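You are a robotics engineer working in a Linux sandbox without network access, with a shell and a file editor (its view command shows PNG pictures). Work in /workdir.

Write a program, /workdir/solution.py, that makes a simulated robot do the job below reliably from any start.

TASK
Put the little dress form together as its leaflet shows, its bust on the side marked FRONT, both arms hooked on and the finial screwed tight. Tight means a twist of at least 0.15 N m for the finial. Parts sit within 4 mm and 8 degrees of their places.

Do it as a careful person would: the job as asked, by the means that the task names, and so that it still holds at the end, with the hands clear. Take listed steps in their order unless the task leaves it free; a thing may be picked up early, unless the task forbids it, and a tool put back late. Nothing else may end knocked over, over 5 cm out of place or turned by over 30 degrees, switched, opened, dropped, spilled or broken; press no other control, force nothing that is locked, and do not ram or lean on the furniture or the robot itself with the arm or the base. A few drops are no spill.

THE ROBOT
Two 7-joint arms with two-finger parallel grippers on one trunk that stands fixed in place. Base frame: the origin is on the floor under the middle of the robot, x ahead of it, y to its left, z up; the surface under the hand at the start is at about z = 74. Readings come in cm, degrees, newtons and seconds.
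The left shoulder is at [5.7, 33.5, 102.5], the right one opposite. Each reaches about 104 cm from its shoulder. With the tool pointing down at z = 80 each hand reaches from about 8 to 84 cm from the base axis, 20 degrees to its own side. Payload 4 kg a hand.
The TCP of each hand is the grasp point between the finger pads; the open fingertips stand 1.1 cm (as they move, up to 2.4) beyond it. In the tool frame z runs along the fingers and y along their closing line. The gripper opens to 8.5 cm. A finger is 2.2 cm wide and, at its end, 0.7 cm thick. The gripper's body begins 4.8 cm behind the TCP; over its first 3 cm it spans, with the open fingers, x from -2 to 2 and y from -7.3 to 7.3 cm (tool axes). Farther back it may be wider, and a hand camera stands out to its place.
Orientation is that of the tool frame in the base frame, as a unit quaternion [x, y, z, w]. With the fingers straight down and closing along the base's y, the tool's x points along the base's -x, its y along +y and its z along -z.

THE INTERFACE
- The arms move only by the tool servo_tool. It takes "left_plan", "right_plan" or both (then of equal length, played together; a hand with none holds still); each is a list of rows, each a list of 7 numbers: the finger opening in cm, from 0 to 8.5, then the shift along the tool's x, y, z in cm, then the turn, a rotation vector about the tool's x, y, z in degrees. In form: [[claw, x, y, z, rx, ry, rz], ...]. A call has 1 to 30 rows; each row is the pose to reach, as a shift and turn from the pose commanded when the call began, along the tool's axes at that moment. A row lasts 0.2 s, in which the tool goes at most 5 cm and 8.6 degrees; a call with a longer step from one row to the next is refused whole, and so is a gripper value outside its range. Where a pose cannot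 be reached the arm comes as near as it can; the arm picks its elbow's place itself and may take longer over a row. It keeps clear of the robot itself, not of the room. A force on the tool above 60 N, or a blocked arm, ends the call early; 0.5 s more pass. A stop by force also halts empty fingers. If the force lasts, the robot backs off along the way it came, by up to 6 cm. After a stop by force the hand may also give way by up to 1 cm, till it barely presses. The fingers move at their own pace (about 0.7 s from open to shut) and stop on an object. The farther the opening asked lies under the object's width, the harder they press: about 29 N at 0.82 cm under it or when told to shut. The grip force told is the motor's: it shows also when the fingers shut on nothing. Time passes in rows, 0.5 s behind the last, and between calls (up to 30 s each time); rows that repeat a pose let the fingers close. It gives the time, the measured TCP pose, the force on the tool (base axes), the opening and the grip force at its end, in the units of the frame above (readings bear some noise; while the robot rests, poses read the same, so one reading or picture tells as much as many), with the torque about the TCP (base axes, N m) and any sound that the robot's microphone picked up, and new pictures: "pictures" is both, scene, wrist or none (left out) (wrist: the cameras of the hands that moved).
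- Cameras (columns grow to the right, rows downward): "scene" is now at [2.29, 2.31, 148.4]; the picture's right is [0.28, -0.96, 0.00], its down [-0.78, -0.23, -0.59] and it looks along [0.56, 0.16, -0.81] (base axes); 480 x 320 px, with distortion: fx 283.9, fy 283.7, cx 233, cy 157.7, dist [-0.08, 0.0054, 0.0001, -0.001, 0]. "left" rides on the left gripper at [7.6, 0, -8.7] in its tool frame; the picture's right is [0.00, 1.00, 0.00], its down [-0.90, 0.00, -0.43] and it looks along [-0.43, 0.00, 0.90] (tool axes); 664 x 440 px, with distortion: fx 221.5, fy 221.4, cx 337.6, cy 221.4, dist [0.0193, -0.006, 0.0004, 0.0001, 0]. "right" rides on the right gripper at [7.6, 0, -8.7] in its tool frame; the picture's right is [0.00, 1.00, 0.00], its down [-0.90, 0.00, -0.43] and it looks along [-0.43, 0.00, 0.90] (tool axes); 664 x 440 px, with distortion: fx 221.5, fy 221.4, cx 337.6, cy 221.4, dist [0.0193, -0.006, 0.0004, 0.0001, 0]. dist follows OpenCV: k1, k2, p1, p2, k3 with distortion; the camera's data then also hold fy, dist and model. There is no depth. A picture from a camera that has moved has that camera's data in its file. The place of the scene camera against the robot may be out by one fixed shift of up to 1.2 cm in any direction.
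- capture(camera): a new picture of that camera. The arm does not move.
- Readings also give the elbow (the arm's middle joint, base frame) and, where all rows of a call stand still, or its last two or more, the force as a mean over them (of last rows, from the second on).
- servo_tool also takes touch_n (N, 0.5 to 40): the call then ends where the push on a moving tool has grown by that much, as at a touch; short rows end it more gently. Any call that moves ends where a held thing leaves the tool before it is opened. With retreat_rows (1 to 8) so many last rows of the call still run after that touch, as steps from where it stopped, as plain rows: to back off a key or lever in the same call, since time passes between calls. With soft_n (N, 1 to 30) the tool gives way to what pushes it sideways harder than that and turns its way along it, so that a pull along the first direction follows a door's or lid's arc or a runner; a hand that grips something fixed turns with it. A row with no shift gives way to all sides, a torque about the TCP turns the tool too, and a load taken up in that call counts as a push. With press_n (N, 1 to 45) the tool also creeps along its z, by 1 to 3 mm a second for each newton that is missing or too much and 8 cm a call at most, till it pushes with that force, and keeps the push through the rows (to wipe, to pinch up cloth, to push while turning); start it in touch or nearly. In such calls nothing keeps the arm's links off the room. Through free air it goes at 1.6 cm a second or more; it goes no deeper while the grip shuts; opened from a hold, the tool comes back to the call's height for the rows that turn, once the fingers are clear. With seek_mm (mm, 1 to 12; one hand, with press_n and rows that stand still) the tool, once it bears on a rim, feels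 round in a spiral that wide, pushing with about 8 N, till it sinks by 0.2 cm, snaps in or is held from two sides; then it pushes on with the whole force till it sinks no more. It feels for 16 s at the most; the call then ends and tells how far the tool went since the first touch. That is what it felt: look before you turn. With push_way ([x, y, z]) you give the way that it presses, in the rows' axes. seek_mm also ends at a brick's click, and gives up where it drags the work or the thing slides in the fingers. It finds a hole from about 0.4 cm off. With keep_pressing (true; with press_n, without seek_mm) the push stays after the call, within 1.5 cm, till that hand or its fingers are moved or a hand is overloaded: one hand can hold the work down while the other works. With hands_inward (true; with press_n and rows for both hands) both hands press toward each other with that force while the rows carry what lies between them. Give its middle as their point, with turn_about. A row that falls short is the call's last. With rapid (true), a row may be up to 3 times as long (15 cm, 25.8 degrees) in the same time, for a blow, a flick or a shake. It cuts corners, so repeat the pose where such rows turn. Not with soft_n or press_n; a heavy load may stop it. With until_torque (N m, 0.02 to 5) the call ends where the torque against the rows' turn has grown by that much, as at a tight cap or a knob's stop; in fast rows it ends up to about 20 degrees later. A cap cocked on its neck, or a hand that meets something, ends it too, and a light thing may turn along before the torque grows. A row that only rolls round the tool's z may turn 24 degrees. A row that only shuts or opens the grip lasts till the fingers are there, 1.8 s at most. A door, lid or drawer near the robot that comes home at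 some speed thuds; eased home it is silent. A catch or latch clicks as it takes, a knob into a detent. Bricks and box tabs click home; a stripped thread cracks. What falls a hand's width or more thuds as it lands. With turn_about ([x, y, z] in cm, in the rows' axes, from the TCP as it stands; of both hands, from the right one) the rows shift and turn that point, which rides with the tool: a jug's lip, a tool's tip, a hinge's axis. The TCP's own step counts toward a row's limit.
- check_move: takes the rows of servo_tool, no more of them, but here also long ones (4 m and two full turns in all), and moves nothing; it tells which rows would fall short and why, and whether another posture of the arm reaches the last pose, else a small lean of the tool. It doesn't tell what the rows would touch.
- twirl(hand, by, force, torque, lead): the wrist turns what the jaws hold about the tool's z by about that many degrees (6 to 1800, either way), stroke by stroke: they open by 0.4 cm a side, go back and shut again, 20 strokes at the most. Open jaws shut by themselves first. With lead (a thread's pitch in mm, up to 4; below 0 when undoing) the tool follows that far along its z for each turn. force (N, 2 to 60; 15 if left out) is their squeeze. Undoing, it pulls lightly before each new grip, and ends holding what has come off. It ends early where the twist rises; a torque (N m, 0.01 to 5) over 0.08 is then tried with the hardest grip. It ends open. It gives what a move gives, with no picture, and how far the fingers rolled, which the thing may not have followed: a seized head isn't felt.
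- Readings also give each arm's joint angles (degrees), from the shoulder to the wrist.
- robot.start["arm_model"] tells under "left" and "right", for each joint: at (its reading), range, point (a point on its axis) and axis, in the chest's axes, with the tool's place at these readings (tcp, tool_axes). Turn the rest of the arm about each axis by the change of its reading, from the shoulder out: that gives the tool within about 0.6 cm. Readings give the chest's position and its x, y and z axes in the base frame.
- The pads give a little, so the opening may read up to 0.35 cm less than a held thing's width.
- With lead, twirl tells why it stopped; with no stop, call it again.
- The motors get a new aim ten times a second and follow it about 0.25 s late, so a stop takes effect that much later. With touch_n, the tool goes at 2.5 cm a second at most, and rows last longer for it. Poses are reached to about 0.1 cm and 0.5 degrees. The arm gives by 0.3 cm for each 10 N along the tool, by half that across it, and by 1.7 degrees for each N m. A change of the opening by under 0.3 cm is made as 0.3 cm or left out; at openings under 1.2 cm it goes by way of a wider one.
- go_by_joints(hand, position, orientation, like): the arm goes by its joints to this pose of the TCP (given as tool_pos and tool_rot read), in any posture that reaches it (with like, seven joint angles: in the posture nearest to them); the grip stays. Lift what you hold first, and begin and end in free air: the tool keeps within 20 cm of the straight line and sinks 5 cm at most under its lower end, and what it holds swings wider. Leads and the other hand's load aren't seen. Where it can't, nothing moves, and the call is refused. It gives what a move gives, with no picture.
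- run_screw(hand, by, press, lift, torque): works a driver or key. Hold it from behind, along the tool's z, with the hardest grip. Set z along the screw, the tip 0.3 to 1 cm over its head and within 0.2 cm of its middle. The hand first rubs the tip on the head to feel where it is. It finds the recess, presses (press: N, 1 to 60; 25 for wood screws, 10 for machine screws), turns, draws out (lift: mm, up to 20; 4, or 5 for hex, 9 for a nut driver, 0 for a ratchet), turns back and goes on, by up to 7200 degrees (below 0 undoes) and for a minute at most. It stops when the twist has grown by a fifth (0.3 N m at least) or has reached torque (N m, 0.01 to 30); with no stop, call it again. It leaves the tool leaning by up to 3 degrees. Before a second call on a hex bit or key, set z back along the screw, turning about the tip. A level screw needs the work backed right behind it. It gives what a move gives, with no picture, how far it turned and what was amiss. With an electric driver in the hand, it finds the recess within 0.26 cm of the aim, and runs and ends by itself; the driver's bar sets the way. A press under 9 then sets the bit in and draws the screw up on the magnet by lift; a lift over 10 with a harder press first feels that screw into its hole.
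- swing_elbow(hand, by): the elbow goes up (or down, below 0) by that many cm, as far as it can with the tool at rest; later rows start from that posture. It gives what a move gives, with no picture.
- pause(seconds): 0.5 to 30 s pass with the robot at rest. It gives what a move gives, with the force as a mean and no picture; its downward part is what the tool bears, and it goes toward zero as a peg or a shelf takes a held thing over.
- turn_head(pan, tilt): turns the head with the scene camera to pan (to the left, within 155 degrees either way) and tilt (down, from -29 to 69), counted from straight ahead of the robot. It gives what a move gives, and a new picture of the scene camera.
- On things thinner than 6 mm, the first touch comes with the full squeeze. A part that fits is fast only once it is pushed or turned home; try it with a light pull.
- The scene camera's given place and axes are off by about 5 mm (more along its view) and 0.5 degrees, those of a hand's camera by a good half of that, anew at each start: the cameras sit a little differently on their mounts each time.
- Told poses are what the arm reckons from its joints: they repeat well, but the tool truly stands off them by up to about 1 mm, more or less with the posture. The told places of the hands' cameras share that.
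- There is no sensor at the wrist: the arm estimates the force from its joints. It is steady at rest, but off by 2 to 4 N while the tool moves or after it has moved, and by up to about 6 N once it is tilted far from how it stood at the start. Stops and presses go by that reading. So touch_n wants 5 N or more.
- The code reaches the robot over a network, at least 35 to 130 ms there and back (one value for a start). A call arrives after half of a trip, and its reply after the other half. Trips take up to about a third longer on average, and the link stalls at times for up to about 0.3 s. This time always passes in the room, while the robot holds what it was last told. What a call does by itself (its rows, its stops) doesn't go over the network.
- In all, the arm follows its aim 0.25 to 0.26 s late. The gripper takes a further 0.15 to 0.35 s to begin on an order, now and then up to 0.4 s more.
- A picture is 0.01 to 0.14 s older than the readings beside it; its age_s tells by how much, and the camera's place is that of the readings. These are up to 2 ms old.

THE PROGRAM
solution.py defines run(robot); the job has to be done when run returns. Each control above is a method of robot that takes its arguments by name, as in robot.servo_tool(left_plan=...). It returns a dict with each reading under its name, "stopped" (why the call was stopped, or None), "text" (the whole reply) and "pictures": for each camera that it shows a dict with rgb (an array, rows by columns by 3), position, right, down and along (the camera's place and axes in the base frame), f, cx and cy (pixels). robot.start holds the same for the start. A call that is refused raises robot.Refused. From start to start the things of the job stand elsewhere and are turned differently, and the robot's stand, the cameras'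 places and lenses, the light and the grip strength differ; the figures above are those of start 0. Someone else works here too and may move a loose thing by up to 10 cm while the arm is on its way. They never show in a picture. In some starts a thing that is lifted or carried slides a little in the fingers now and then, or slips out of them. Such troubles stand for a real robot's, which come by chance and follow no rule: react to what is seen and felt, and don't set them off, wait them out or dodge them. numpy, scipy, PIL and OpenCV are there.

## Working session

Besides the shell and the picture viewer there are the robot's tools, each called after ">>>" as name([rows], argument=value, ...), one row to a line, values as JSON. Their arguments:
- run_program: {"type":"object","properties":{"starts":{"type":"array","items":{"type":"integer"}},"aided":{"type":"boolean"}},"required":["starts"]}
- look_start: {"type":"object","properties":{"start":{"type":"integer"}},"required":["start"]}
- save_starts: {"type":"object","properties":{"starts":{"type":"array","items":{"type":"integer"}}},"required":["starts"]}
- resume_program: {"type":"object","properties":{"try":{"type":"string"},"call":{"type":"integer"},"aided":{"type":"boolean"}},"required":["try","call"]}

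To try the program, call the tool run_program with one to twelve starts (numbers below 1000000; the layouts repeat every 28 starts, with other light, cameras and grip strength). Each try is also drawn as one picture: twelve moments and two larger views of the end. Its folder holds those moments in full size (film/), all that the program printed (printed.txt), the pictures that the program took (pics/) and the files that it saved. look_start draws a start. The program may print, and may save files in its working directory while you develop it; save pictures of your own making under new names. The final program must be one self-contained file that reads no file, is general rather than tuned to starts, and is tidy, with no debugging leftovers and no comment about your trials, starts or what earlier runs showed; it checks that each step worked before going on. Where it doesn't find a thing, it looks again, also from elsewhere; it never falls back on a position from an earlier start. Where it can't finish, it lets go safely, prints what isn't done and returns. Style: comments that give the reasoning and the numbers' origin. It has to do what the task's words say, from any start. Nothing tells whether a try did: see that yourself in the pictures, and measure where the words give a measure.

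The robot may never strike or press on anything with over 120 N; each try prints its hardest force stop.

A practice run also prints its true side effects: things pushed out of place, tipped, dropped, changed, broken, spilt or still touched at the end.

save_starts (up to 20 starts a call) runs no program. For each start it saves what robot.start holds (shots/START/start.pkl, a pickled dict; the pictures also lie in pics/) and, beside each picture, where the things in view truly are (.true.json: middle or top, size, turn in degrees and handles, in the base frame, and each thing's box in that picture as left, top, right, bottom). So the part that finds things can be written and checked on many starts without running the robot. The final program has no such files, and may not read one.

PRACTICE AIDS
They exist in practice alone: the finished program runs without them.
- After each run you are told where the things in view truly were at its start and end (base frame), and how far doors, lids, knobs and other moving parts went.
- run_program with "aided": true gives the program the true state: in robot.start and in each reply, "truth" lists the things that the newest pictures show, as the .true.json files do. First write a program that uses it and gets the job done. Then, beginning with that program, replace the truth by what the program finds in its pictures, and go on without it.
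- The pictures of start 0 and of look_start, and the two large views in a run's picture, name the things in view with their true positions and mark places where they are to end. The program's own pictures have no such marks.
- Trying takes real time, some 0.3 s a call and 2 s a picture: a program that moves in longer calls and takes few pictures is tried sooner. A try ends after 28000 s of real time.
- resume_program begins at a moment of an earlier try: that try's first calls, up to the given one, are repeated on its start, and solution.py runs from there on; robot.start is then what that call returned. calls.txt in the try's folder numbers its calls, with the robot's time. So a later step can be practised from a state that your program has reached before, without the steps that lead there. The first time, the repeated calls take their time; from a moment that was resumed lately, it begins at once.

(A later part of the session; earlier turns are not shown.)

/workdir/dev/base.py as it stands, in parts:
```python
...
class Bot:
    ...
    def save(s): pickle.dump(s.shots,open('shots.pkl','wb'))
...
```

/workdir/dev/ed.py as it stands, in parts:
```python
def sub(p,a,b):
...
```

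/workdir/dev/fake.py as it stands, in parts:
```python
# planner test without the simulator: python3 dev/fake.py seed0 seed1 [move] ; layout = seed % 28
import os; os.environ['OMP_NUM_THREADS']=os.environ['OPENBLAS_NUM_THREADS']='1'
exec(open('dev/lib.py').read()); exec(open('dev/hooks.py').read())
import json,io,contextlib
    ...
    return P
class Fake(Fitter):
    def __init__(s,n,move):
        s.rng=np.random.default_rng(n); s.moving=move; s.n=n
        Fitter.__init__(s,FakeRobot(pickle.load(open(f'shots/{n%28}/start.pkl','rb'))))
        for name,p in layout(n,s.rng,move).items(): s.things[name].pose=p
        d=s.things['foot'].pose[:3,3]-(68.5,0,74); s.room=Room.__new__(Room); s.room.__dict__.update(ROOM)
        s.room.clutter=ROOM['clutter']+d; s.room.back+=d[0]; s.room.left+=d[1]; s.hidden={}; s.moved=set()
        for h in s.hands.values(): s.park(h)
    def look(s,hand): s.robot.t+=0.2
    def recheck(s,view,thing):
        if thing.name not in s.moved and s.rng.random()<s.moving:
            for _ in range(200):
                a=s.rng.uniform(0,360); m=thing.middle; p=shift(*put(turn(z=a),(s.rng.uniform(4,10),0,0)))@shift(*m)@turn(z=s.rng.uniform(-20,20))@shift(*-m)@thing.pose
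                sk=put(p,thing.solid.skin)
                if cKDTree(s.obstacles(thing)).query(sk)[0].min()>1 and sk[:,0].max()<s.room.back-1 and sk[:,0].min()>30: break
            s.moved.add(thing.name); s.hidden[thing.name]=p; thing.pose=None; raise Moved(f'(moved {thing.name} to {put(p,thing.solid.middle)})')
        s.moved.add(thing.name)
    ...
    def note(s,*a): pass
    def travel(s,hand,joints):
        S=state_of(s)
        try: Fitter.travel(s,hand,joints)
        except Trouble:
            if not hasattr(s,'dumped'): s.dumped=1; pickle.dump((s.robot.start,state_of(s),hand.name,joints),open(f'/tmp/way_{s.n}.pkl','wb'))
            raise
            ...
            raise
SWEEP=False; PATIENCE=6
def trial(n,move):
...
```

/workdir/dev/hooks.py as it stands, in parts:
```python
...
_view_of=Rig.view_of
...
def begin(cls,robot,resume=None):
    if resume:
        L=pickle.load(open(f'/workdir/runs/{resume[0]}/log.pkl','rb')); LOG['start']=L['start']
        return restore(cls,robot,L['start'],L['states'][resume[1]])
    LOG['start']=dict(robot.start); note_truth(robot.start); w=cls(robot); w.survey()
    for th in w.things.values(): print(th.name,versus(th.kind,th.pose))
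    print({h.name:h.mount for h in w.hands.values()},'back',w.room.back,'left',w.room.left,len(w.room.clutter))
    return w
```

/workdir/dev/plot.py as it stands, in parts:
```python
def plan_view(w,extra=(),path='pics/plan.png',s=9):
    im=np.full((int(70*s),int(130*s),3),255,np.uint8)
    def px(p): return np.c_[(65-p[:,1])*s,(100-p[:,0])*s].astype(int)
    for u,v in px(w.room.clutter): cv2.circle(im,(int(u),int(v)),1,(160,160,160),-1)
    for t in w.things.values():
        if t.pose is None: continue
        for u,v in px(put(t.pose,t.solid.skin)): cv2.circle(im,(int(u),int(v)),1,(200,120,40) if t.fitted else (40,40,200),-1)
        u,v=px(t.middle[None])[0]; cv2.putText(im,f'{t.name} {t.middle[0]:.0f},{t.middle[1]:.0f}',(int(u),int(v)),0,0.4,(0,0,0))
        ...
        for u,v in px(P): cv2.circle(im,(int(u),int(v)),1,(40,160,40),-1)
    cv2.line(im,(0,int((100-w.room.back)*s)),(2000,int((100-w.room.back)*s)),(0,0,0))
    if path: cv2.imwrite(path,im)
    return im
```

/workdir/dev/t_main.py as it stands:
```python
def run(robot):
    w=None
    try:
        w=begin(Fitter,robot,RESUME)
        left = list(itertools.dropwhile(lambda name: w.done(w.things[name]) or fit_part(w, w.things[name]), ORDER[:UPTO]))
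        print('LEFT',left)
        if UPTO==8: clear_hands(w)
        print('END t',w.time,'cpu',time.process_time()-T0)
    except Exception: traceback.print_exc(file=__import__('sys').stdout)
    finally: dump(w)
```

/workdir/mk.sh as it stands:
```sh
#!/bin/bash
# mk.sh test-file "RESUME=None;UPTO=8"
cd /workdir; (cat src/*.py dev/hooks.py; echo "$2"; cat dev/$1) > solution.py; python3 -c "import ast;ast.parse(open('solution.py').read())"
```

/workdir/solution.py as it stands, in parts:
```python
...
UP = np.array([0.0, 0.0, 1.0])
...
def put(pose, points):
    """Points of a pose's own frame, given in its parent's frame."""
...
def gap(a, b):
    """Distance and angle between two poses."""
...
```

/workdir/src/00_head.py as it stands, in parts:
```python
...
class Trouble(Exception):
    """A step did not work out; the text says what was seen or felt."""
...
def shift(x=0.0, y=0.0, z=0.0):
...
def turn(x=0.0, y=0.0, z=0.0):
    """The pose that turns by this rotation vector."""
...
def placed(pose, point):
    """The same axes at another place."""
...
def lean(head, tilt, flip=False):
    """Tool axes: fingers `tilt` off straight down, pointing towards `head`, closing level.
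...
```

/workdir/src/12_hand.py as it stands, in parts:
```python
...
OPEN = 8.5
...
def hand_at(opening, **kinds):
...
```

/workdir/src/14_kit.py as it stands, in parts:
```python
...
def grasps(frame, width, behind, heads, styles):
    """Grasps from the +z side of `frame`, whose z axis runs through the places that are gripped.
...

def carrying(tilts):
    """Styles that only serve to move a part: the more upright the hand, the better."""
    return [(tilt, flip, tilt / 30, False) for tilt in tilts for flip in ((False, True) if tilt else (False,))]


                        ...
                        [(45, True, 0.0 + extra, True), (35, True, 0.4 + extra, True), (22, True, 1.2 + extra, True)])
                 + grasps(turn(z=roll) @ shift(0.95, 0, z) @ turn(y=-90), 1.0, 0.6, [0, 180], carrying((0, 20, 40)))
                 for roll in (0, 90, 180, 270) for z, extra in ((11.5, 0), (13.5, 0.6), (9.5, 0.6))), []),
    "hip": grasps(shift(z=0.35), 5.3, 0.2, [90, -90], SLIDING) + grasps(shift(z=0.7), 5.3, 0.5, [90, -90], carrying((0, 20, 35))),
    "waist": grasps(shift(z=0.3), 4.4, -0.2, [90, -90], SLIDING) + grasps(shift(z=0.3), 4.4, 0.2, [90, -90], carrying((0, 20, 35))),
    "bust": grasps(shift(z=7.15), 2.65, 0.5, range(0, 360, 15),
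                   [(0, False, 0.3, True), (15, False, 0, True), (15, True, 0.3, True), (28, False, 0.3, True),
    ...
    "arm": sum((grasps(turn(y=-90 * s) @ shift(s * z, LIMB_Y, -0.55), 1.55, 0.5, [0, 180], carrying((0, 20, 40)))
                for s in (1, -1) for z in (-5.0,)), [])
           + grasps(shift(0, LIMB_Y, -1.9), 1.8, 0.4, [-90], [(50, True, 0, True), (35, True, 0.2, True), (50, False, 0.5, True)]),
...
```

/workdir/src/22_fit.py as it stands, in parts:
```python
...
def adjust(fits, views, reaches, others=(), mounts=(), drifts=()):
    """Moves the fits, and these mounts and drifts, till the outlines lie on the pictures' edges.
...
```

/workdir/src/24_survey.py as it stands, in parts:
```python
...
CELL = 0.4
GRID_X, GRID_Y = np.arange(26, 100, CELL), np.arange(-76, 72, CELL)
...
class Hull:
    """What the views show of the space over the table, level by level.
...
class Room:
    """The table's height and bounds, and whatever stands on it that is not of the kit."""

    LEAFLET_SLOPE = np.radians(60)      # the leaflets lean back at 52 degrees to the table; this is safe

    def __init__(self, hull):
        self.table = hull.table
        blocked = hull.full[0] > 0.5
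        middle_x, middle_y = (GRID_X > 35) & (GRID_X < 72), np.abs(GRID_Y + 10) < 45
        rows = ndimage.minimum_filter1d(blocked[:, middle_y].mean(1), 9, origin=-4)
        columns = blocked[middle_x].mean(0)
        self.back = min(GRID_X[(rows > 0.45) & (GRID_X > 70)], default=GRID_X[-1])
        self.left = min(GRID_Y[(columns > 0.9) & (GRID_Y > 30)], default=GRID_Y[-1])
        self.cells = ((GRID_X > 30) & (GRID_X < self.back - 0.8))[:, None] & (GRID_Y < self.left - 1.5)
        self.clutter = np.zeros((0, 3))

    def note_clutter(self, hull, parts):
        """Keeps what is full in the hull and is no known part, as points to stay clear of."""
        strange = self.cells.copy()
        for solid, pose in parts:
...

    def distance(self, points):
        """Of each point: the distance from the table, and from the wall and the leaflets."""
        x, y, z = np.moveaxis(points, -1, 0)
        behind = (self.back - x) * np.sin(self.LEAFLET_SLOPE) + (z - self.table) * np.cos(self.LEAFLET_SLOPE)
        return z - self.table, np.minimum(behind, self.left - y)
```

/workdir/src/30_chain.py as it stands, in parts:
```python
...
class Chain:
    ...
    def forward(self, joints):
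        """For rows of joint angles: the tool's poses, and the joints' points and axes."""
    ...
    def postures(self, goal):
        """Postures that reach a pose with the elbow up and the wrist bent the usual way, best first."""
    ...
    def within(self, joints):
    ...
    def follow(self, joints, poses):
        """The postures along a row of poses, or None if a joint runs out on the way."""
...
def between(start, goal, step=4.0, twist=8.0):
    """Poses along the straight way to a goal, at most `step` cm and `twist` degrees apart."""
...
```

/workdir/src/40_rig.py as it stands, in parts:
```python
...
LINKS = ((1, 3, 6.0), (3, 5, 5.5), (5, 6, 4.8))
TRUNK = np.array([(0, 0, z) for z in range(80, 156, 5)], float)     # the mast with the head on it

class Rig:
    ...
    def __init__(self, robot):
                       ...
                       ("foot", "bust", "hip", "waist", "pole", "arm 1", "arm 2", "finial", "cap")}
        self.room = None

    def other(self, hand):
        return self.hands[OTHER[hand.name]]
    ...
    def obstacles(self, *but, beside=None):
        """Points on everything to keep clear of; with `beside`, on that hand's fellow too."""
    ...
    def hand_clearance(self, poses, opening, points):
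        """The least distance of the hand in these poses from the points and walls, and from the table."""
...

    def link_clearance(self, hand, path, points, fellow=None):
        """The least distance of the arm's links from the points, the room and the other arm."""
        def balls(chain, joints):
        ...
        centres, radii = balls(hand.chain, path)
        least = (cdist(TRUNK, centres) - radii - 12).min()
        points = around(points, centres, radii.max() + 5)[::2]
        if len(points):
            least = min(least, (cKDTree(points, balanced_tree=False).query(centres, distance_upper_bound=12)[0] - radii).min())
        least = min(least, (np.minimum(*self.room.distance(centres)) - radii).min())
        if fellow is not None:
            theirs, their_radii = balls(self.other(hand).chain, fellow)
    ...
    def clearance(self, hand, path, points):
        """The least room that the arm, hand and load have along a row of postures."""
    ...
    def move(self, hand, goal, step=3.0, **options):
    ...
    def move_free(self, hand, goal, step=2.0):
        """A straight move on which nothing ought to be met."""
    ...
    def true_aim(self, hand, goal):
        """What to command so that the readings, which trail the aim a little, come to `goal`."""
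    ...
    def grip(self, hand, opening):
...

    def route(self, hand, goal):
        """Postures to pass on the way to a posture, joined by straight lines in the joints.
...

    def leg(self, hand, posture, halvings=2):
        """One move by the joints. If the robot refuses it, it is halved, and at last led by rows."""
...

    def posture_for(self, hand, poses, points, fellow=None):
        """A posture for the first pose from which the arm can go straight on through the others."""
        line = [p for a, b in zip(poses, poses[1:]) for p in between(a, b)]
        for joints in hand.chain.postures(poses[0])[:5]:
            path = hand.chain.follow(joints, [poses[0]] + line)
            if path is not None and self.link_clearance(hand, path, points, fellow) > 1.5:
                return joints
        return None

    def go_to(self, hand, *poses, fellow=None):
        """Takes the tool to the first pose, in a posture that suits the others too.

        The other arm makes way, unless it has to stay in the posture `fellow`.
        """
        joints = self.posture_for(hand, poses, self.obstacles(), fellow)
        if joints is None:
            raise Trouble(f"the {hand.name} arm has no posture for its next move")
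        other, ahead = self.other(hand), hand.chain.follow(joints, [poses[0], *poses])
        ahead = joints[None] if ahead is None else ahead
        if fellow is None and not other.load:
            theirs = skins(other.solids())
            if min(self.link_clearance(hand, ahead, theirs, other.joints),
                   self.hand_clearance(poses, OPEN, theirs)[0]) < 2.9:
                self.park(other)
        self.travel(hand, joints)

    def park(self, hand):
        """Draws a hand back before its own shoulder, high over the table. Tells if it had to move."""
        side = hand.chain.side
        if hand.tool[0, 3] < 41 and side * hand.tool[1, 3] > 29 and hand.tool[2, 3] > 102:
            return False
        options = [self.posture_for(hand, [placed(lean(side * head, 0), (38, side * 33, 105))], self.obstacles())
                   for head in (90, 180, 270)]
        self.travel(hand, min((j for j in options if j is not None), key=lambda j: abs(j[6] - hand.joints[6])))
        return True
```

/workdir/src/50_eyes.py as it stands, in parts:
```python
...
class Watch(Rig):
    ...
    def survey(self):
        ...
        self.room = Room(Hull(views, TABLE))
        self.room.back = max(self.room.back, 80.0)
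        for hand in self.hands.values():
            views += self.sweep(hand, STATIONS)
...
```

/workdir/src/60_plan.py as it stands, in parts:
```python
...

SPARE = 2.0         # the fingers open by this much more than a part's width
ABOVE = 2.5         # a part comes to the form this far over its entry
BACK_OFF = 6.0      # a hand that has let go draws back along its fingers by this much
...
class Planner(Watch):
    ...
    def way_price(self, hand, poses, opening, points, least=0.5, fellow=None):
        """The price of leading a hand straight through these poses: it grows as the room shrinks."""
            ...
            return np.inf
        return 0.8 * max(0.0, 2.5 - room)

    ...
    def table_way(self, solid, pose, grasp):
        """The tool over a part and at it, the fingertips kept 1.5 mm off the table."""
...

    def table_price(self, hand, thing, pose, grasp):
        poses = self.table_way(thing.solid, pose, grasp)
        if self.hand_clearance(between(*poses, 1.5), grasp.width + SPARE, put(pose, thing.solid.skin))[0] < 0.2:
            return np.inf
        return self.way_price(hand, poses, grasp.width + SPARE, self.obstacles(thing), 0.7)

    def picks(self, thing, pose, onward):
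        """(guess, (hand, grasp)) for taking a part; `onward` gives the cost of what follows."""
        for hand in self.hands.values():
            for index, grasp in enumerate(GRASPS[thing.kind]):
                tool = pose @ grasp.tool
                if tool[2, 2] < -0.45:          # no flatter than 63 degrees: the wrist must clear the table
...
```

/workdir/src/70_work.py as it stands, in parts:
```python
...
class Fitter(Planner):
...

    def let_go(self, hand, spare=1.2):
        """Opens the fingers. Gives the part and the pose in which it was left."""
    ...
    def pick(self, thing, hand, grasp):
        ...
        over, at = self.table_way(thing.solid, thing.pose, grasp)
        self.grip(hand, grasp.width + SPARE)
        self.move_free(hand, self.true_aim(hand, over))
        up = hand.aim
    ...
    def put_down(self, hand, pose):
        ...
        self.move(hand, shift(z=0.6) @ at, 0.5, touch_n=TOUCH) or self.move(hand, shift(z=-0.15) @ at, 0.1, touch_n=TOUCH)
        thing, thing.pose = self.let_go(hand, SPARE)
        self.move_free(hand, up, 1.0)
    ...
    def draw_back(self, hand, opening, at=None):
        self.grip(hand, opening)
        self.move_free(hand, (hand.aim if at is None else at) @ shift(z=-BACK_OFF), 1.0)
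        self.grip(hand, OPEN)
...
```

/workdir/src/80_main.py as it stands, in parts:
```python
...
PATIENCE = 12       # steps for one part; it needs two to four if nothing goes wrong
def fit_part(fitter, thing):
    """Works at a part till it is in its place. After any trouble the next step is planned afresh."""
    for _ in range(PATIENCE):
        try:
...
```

View /workdir/pics/plan.png

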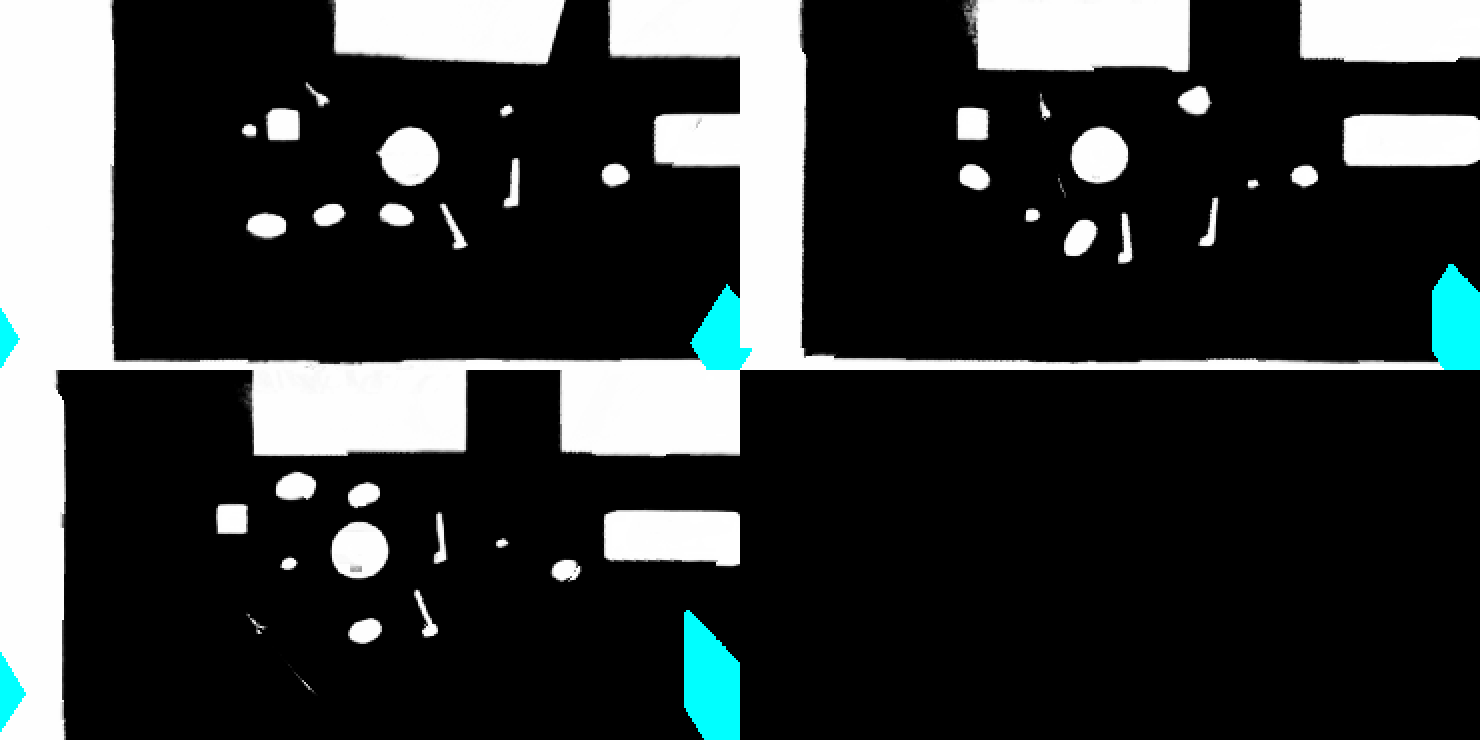

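```bash
cd /workdir; python3 - <<'E'
exec(open('dev/ed.py').read())
sub('src/24_survey.py','''    LEAFLET_SLOPE = np.radians(60)      # the leaflets lean back at 52 degrees to the table; this is safe

    def __init__(self, hull):
        self.table = hull.table
        blocked = hull.full[0] > 0.5
        middle_x, middle_y = (GRID_X > 35) & (GRID_X < 72), np.abs(GRID_Y + 10) < 45
        rows = ndimage.minimum_filter1d(blocked[:, middle_y].mean(1), 9, origin=-4)
        columns = blocked[middle_x].mean(0)
        self.back = min(GRID_X[(rows > 0.45) & (GRID_X > 70)], default=GRID_X[-1])
        self.left = min(GRID_Y[(columns > 0.9) & (GRID_Y > 30)], default=GRID_Y[-1])
        self.cells = ((GRID_X > 30) & (GRID_X < self.back - 0.8))[:, None] & (GRID_Y < self.left - 1.5)
        self.clutter = np.zeros((0, 3))
''','''    LEAFLET_SLOPE = np.radians(55)      # the leaflets lean back at 52 degrees to the table

    def __init__(self, hull):
        self.table = hull.table
        blocked = ndimage.median_filter(hull.full[0], (9, 1)) > 0.5
        columns = blocked[(GRID_X > 35) & (GRID_X < 72)].mean(0)
        self.left = min(GRID_Y[(columns > 0.9) & (GRID_Y > 30)], default=GRID_Y[-1])
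        # The free table ends at `back`, for each y. What juts out of a leaflet's foot for less than
        # 12 cm is a part that stands close to it. A leaflet counts 2 cm wider on each side.
        back = GRID_X[-1] - CELL * np.logical_and.accumulate(blocked[::-1]).sum(0)
        self.back = ndimage.minimum_filter1d(ndimage.grey_closing(back.clip(78), 31), 11)
        self.cells = (GRID_X[:, None] > 30) & (GRID_X[:, None] < np.minimum(self.back, 94)) & (GRID_Y < self.left - 1.5)
        self.clutter = np.zeros((0, 3))
''')
sub('src/24_survey.py','''        behind = (self.back - x) * np.sin(self.LEAFLET_SLOPE) + (z - self.table) * np.cos(self.LEAFLET_SLOPE)
''','''        slope = self.LEAFLET_SLOPE
        behind = (np.interp(y, GRID_Y, self.back) - x) * np.sin(slope) + (z - self.table) * np.cos(slope)
''')
sub('src/24_survey.py','strange = self.cells.copy()','strange = self.cells & (GRID_X[:, None] < self.back - 0.8)')
sub('src/50_eyes.py','''        self.room.back = max(self.room.back, 80.0)
''','')
sub('dev/hooks.py',"'back',w.room.back,","'back',w.room.back[::25].round(),")
sub('dev/plot.py',"    cv2.line(im,(0,int((100-w.room.back)*s)),(2000,int((100-w.room.back)*s)),(0,0,0))\n","    cv2.polylines(im,[px(np.c_[w.room.back,GRID_Y])],0,(0,0,0))\n")

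# routes and parking
s=open('src/40_rig.py').read()
a=s.index('    def route(self'); b=s.index('    def leg(self')
s=s[:a]+'''    def waypoints(self, hand, goal, scattered):
        """Both ends of a way, then the same raised or drawn back, then some scattered round those."""
        chain, nodes = hand.chain, [hand.joints, goal]
        for joints in nodes[:2]:
            tool = chain.forward(joints)[0][0]
            home = (44, chain.side * 18, tool[2, 3]) - tool[:3, 3]
            for back, rise in ((0, 6), (0, 14), (0.3, 8), (0.6, 8), (0.6, 18), (1, 12), (1, 24), (-0.3, 10)):
                path = chain.follow(joints, between(tool, shift(*(back * home + rise * UP)) @ tool, 6.0))
                if path is not None:
                    nodes.append(path[-1])
        nodes += [np.r_[(a[:6] + b[:6]) / 2, c[6]] for a, b in zip(nodes[5:7], nodes[:-3:-1]) for c in (a, b)]
        random = np.random.default_rng(0)
        more = np.array([random.dirichlet([0.5, 0.5]) @ random.choice(nodes, 2) + random.normal(0, 12, 7)
                         for _ in range(scattered)]).reshape(-1, 7)
        return nodes + list(more[chain.within(more)])

    def route(self, hand, goal, scattered=0):
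        """Postures to pass on the way to a posture: the shortest clear chain of straight lines in the joints."""
        nodes, points = self.waypoints(hand, goal, scattered), self.obstacles(beside=hand)
        rooms = [self.clearance(hand, node[None], points) for node in nodes]
        if rooms[1] < 0.5:
            return None
        tips = hand.chain.forward(nodes)[0][:, :3, 3]
        cost = {(a, b): 8 + np.linalg.norm(tips[a] - tips[b]) + 0.15 * np.abs(nodes[a] - nodes[b]).max()
                for a, b in itertools.permutations(range(len(nodes)), 2) if all(k < 2 or rooms[k] > 2 for k in (a, b))}
        checked = set()
        for _ in range(300):
            best = {0: (0.0, [0])}
            for _ in range(4):
                for (a, b), length in cost.items():
                    if a in best and best[a][0] + length < best.get(b, (np.inf,))[0]:
                        best[b] = (best[a][0] + length, best[a][1] + [b])
            if 1 not in best:
                break
            order = best[1][1]
            for a, b in zip(order, order[1:]):
                if (a, b) not in checked:
                    # A way keeps 2 cm of room, or nearly as much as its ends have.
                    count = int(np.abs(nodes[a] - nodes[b]) @ (0.5, 0.5, 0.35, 0.35, 0.2, 0.2, 0.1) / 1.2) + 2
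                    least = min(2.0, *(rooms[k] - 0.2 * abs(rooms[k]) - 0.1 for k in (a, b)))
                    if self.clearance(hand, np.linspace(nodes[a], nodes[b], count), points) < least:
                        del cost[a, b]
                        break
                    checked.add((a, b))
            else:
                return [nodes[k] for k in order[1:]]
        return None

    def travel(self, hand, joints, alone=False):
        """Takes the arm to a posture. Unless it is to go `alone`, the other arm makes way if it has to."""
        if np.abs(joints - hand.joints).max() < 0.5:
            return
        stops = self.route(hand, joints)
        if stops is None and not alone and self.park(self.other(hand), np.linspace(hand.joints, joints, 12)):
            stops = self.route(hand, joints)
        stops = stops or self.route(hand, joints, 40)
        if stops is None:
            self.dead_ends.append((hand, hand.chain.forward(joints)[0][0]))
            raise Trouble(f"the {hand.name} arm finds no clear way")
        for stop in stops:
            # Short legs hold the robot to the line that was checked.
            count = int((np.abs(stop - hand.joints) / (35, 35, 45, 45, 60, 45, 110)).max()) + 1
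            for posture in np.linspace(hand.joints, stop, count + 1)[1:]:
                self.leg(hand, posture)

'''+s[b:]
a=s.index('    def posture_for(self')
s=s[:a]+'''    def posture_for(self, hand, poses, points, fellow=None):
        """A posture for the first pose from which the arm can go straight on through the others."""
        if any(tried is hand and np.less(gap(pose, poses[0]), (2.5, 12)).all() for tried, pose in self.dead_ends):
            return None
        line = [p for a, b in zip(poses, poses[1:]) for p in between(a, b)]
        for joints in hand.chain.postures(poses[0])[:5]:
            path = hand.chain.follow(joints, [poses[0]] + line)
            if path is not None and self.link_clearance(hand, path, points, fellow) > 1.5:
                return joints
        return None

    def go_to(self, hand, *poses, fellow=None):
        """Takes the tool to the first pose, in a posture that suits the others too.

        The other arm makes way, unless it holds something or has to stay in the posture `fellow`.
        """
        joints, other = self.posture_for(hand, poses, self.obstacles(), fellow), self.other(hand)
        if joints is None:
            self.dead_ends.append((hand, poses[0]))
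            raise Trouble(f"the {hand.name} arm has no posture for its next move")
        alone, ahead = fellow is not None or other.load is not None, hand.chain.follow(joints, [poses[0], *poses])
        ahead = joints[None] if ahead is None else ahead
        if not alone and self.room_beside(other, other.joints, ahead) < 2.9:
            self.park(other, ahead)
        self.travel(hand, joints, alone)

    def room_beside(self, hand, joints, busy):
        """The room between an empty hand's arm in this posture, and the other arm in the postures `busy`."""
        other, points = self.other(hand), put(hand.chain.forward(joints)[0][0], hand_at(OPEN).skin)
        return min(self.link_clearance(other, busy, points, joints, alone=True),
                   self.hand_clearance(other.chain.forward(busy)[0], OPEN, points)[0])

    def park(self, hand, busy=None):
        """Draws a hand back, high over the table, and out of the way of the other arm's postures `busy`.

        Tells if it had to move.
        """
        side, points, options = hand.chain.side, self.obstacles(), []
        for (x, y, z), head in itertools.product(PARKS, (90, 180, 270)):
            pose = placed(lean(side * head, 0), (x, side * y, z))
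            joints = self.posture_for(hand, [pose], points)
            if joints is not None and self.hand_clearance([pose], OPEN, points)[0] > 2.5:
                room = 3.0 if busy is None else min(3.0, self.room_beside(hand, joints, busy))
                options.append((10 * (2.9 - room) + PARKS.index((x, y, z)) + abs(joints[6] - hand.joints[6]) / 200, joints))
            if head == 270 and any(cost < PARKS.index((x, y, z)) + 1 for cost, _ in options):
                break
        if not options:
            raise Trouble(f"the {hand.name} arm finds no place to wait")
        joints = min(options, key=lambda option: option[0])[1]
        if np.linalg.norm(hand.chain.forward(joints)[0][0, :3, 3] - hand.tool[:3, 3]) < 3:
            return False
        self.travel(hand, joints, alone=busy is not None)
        return True


'''
s=s.replace('''TRUNK = np''','''PARKS = [(38, 33, 105), (48, 36, 122), (28, 50, 108), (56, 38, 110)]    # where the left hand waits; mirrored for the right
TRUNK = np''')
s=s.replace('''        self.room = None
''','''        self.room = None
        self.dead_ends = []     # (hand, pose) to which no way was found; they are not planned again
''')
s=s.replace('''        least = (cdist(TRUNK, centres) - radii - 12).min()
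''','''        least = 5.0 if alone else min((cdist(TRUNK, centres) - radii - 12).min(),
                                      (np.minimum(*self.room.distance(centres)) - radii).min())
''').replace('''        least = min(least, (np.minimum(*self.room.distance(centres)) - radii).min())
''','').replace('points, fellow=None):\n        """The least distance of the arm\'s links from the points, the room and the other arm."""','points, fellow=None, alone=False):\n        """The least distance of the arm\'s links from the points, the other arm and (unless `alone`) the room."""')
open('src/40_rig.py','w').write(s)
sub('src/80_main.py','''    for _ in range(PATIENCE):''','''    fitter.dead_ends.clear()
    for _ in range(PATIENCE):''')
sub('dev/fake.py','def travel(s,hand,joints):','def travel(s,hand,joints,alone=False):')
sub('dev/fake.py','Fitter.travel(s,hand,joints)','Fitter.travel(s,hand,joints,alone)')

# tighter table grasps
sub('src/60_plan.py','''SPARE = 2.0         # the fingers open by this much more than a part's width
''','''SPARE = 2.0         # the fingers open by this much more than a part's width,
NARROW = 1.1        # and by this much where there is little room: five times the error of a close look
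''')
sub('src/60_plan.py','''    def table_price(self, hand, thing, pose, grasp):
        poses = self.table_way(thing.solid, pose, grasp)
        if self.hand_clearance(between(*poses, 1.5), grasp.width + SPARE, put(pose, thing.solid.skin))[0] < 0.2:
            return np.inf
        return self.way_price(hand, poses, grasp.width + SPARE, self.obstacles(thing), 0.7)
''','''    def table_price(self, hand, thing, pose, grasp):
        poses = self.table_way(thing.solid, pose, grasp)
        if self.hand_clearance(between(*poses, 1.5), grasp.width + NARROW, put(pose, thing.solid.skin), False)[0] < 0.15:
            return np.inf
        return self.way_price(hand, poses, grasp.width + NARROW, self.obstacles(thing), 0.2)

    def spare(self, thing, poses, width):
        """How much wider than a part the fingers may open on this way."""
        room = self.hand_clearance(between(*poses, 1.5), width + NARROW, self.obstacles(thing))[0]
        return float(np.clip(NARROW + 2 * (room - 0.6), NARROW, SPARE))
''')
sub('src/60_plan.py',', put(pose, thing.solid.skin), False)[0] < 0.15',', put(pose, thing.solid.skin))[0] < 0.15')
sub('src/60_plan.py','return 0.8 * max(0.0, 2.5 - room)','return 0.6 * max(0.0, 2.9 - room) + 5 * max(0.0, 0.8 - room)')
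sub('src/70_work.py','''        self.grip(hand, grasp.width + SPARE)
        self.move_free(hand, self.true_aim(hand, over))''','''        opening = grasp.width + self.spare(thing, (over, at), grasp.width)
        self.grip(hand, opening)
        self.move_free(hand, self.true_aim(hand, over))''')
sub('src/70_work.py','''            self.grip(hand, grasp.width + SPARE)
            self.move_free(hand, up)''','''            self.grip(hand, opening)
            self.move_free(hand, up)''')
sub('src/70_work.py','self.let_go(hand, SPARE)','self.let_go(hand, self.spare(thing, (over, at), hand.width))')
sub('src/70_work.py','def let_go(self, hand, spare=1.2)','def let_go(self, hand, spare=NARROW)')
sub('src/14_kit.py','''                 for roll in (0, 90, 180, 270) for z, extra in ((11.5, 0), (13.5, 0.6), (9.5, 0.6))), []),''','''                 for roll in (0, 90, 180, 270) for z, extra in ((11.5, 0), (13.5, 0.6), (9.5, 0.6), (15.5, 2.0))), []),''')
sub('src/14_kit.py','''grasps(turn(z=roll) @ shift(0.95, 0, z) @ turn(y=-90), 1.0, 0.6, [0, 180], carrying((0, 20, 40)))''','''grasps(turn(z=roll) @ shift(0.95, 0, z) @ turn(y=-90), 1.0, 0.6, [0, 180], carrying((0, 20, 40), extra))''')
sub('src/14_kit.py','''def carrying(tilts):''','''def carrying(tilts, extra=0.0):''')
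sub('src/14_kit.py','''[(tilt, flip, tilt / 30, False)''','''[(tilt, flip, tilt / 30 + extra, False)''')
sub('src/14_kit.py','''grasps(shift(z=0.3), 4.4, 0.2, [90, -90], carrying((0, 20, 35))),''','''grasps(shift(z=0.3), 4.4, 0.2, [90, -90], carrying((0, 20, 35)))
             + grasps(shift(z=0.3), 6.25, 0.2, [0, 180], carrying((0, 20, 35), 1.5)),''')
sub('src/14_kit.py','''for s in (1, -1) for z in (-5.0,)), [])''','''for s in (1, -1) for z in (-5.0,)), [])''')

# harness: the room from the start's own pictures
sub('dev/fake.py','''s.room.back+=d[0]; s.room.left+=d[1];''','''s.room.back=back_of(s,n%28); s.room.left+=d[1];''')
sub('dev/fake.py','''class Fake(Fitter):''','''def back_of(s,n):
    f=f'dev/back_{n}.npy'
    if not os.path.exists(f):
        vs=[_view_of(s,h,s.robot.start['pictures'][h.name]) for h in s.hands.values()]; adjust([],vs,(12,8,5,3),mounts=[h.mount for h in s.hands.values()])
        np.save(f,Room(Hull(vs,74.0)).back)
    return np.load(f)
class Fake(Fitter):''')
sub('dev/fake.py',"sk[:,0].max()<s.room.back-1","s.room.distance(sk)[1].min()>1")
E
(python3 dev/fake.py "[6,8,18,20,1]" 0 > /tmp/f0.txt 2>&1 &  python3 dev/fake.py "[7,17,21,5,25]" 0 > /tmp/f1.txt 2>&1; wait); cat /tmp/f0.txt /tmp/f1.txt | cut -c1-400; python3 -c "
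import numpy as np,glob
for f in sorted(glob.glob('dev/back_*.npy')): print(f,np.load(f)[::15].round().astype(int))"
```

```text
6 LEFT ['arm 1'] cpu 23 t 333 put 0 ho 1 Trouble: the left arm finds no clear way. Trouble: no way is found to go on with the arm 1. The left hand is not drawn back: no place is found for the arm 1.
8 LEFT ['arm 1'] cpu 48 t 464 put 2 ho 1 Trouble: the left arm finds no clear way. Trouble: no way is found to go on with the arm 1. The left hand is not drawn back: no place is found for the arm 1.
18 LEFT ['arm 1'] cpu 25 t 343 put 0 ho 1 Trouble: the right arm finds no clear way. Trouble: no way is found to go on with the arm 1. The right hand is not drawn back: no place is found for the arm 1.
20 LEFT ['arm 1'] cpu 29 t 408 put 1 ho 1 Trouble: the left arm finds no clear way. Trouble: the right arm finds no clear way. Trouble: no way is found to go on with the arm 1. The right hand is not drawn back: no place is found for the arm 1.
1 LEFT ['arm 1'] cpu 41 t 442 put 1 ho 1 Trouble: the right arm finds no clear way. Trouble: no way is found to go on with the arm 1. The right hand is not drawn back: no place is found for the arm 1.
7 LEFT ['arm 1'] cpu 24 t 353 put 0 ho 1 Trouble: the left arm finds no clear way. Trouble: no way is found to go on with the arm 1. The left hand is not drawn back: no place is found for the arm 1.
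17 LEFT ['arm 1'] cpu 18 t 410 put 1 ho 1 Trouble: the left arm finds no clear way. Trouble: no way is found to go on with the arm 1. The left hand is not drawn back: no place is found for the arm 1.
21 LEFT ['arm 1'] cpu 38 t 379 put 0 ho 1 Trouble: the left arm finds no clear way. The left hand is not drawn back: no place is found for the arm 1.
5 LEFT ['arm 1'] cpu 23 t 320 put 0 ho 1 Trouble: the right arm finds no clear way. Trouble: no way is found to go on with the arm 1. The right hand is not drawn back: no place is found for the arm 1.
25 LEFT ['arm 1'] cpu 26 t 352 put 0 ho 1 Trouble: the left arm finds no clear way. Trouble: no way is found to go on with the arm 1. The left hand is not drawn back: no place is found for the arm 1.
dev/back_1.npy [ 82  82  82  82  82  82  82  94  94  94  81  81  81  81  81  82  82  82
  93  93  95 100 100  78  78]
dev/back_17.npy [83 81 80 80 80 96 96 88 83 82 82 82 82 82 82 90 94 94 94 94 94 78 78 78
 78]
dev/back_18.npy [ 83  83  83  83  83  83  96  96  82  82  82  82  82  82  82  82  97  97
  97  97  97 100  78  78  78]
dev/back_20.npy [80 78 78 78 83 92 89 89 83 83 83 83 83 83 83 83 97 97 97 97 97 78 78 78
 78]
dev/back_21.npy [87 87 88 88 88 89 89 89 88 88 88 88 88 88 88 95 95 95 95 95 95 78 78 78
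 78]
dev/back_25.npy [ 83  83  82  82  82  82  92  90  90  84  83  83  83  83  83  83  83 100
 100 100 100 100  78  78  78]
dev/back_5.npy [ 82  82  82  82  82  82  82 100  92  82  82  82  82  82  82  82  82  95
  95  95  95  95  95  78  78]
dev/back_6.npy [82 82 83 83 83 89 90 90 83 83 83 83 83 84 84 84 95 95 95 95 95 78 78 78
 78]
dev/back_7.npy [82 82 82 82 82 94 93 93 93 80 80 80 80 80 80 80 80 92 92 93 98 78 78 78
 78]
dev/back_8.npy [ 82  82  79  78  78  83  90  85  83  83  83  78  78  78  84  84  88  88
  88  91  97 100  78  78  78]
```

```bash
cd /workdir; grep -v == /tmp/fake_6.txt | grep -m1 -B5 -A3 Trouble;  python3 /tmp/a.py "[6,18]"
```

```text
[113 t=306 cpu=21] go_to left <[50.3 -4.3 90.6] head -77 tilt 51 cam up>
[123 t=330 cpu=22] park right
[124 t=333 cpu=22] insert left Seat(bust 180)
[124 t=333 cpu=22] go_to left <[63.5 -3.1 98.2] head -90 tilt 50 cam up>
[124 t=333 cpu=22] park right [[ 10.99  44.5  -20.33 107.26 
Trouble: the left arm finds no clear way.
Trouble: no way is found to go on with the arm 1.
Trouble: no way is found to go on with the arm 1.
Trouble: no way is found to go on with the arm 1.
--- 6 left other <[ 38. -33. 105.] head 28 tilt 0 cam down> [-19.27   3.12 -20.06 102.9    1.12  74.17 -91.04]
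[ 10.99  44.5  -20.33 107.26 -95.06  25.64  61.59] <[51.4 -8.8 86.8] head -77 tilt 51 cam up> links [10.1 10.1 10.1] hand [ 3. 10.  5. 10.]
[ -0.54  49.21 -26.15  68.5  -35.02  55.87  92.93] <[63.5 -3.1 98.2] head -90 tilt 50 cam up> links [9.7 9.7 9.7] hand [ 2.3 21.9  5.  21.9]
--- 18 right other <[ 38.  33. 105.] head -28 tilt 0 cam up> [-19.34   3.1  -20.07 102.92   1.1   74.17  88.97]
[-34.31  45.03 -30.49 112.67 -52.97  38.34  53.09] <[ 51.4 -19.2  86.9] head 77 tilt 51 cam up> links [16. 16. 16.] hand [ 5. 10.  5. 10.]
[-17.45  48.44 -29.76  71.66 -31.41  64.76 101.12] <[ 63.5 -11.9  98.2] head 90 tilt 50 cam up> links [16.1 16.1 16.1] hand [ 2.3 21.9  5.  21.9]
```

```bash
cd /workdir; sed -i 's/if rooms\[1\] < 0.5:/if rooms[1] < 0:/' src/40_rig.py
(python3 dev/fake.py "[6,8,18,20,1]" 0 > /tmp/f0.txt 2>&1 &  python3 dev/fake.py "[7,17,21,5,25]" 0 > /tmp/f1.txt 2>&1; wait); cat /tmp/f0.txt /tmp/f1.txt | cut -c1-400
```

```text
6 ok  cpu 52 t 779 put 0 ho 2
8 ok  cpu 60 t 939 put 2 ho 2
18 ok  cpu 36 t 771 put 0 ho 2
20 ok  cpu 35 t 838 put 1 ho 2 Trouble: the left arm finds no clear way. Trouble: the right arm finds no clear way.
1 ok  cpu 33 t 929 put 1 ho 2
7 ok  cpu 54 t 851 put 0 ho 2 Trouble: the right arm finds no clear way.
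17 ok  cpu 41 t 865 put 1 ho 2
21 ok  cpu 50 t 830 put 0 ho 2 Trouble: the left arm finds no clear way.
5 ok  cpu 33 t 778 put 0 ho 2
25 ok  cpu 31 t 831 put 0 ho 2
```

```bash
cd /workdir; ./mk.sh t_main.py "RESUME=None;UPTO=8"; sed -i 's/^SWEEP=False/SWEEP=True/' dev/fake.py; (nohup python3 dev/fake.py "range(28,56)" 0.4 > /tmp/f0.txt 2>&1 &) ; (nohup sh -c 'sleep 200; top -b -n 1 | head -20; free -m' > /tmp/top.txt 2>&1 &)
```

```text
(no output)
```

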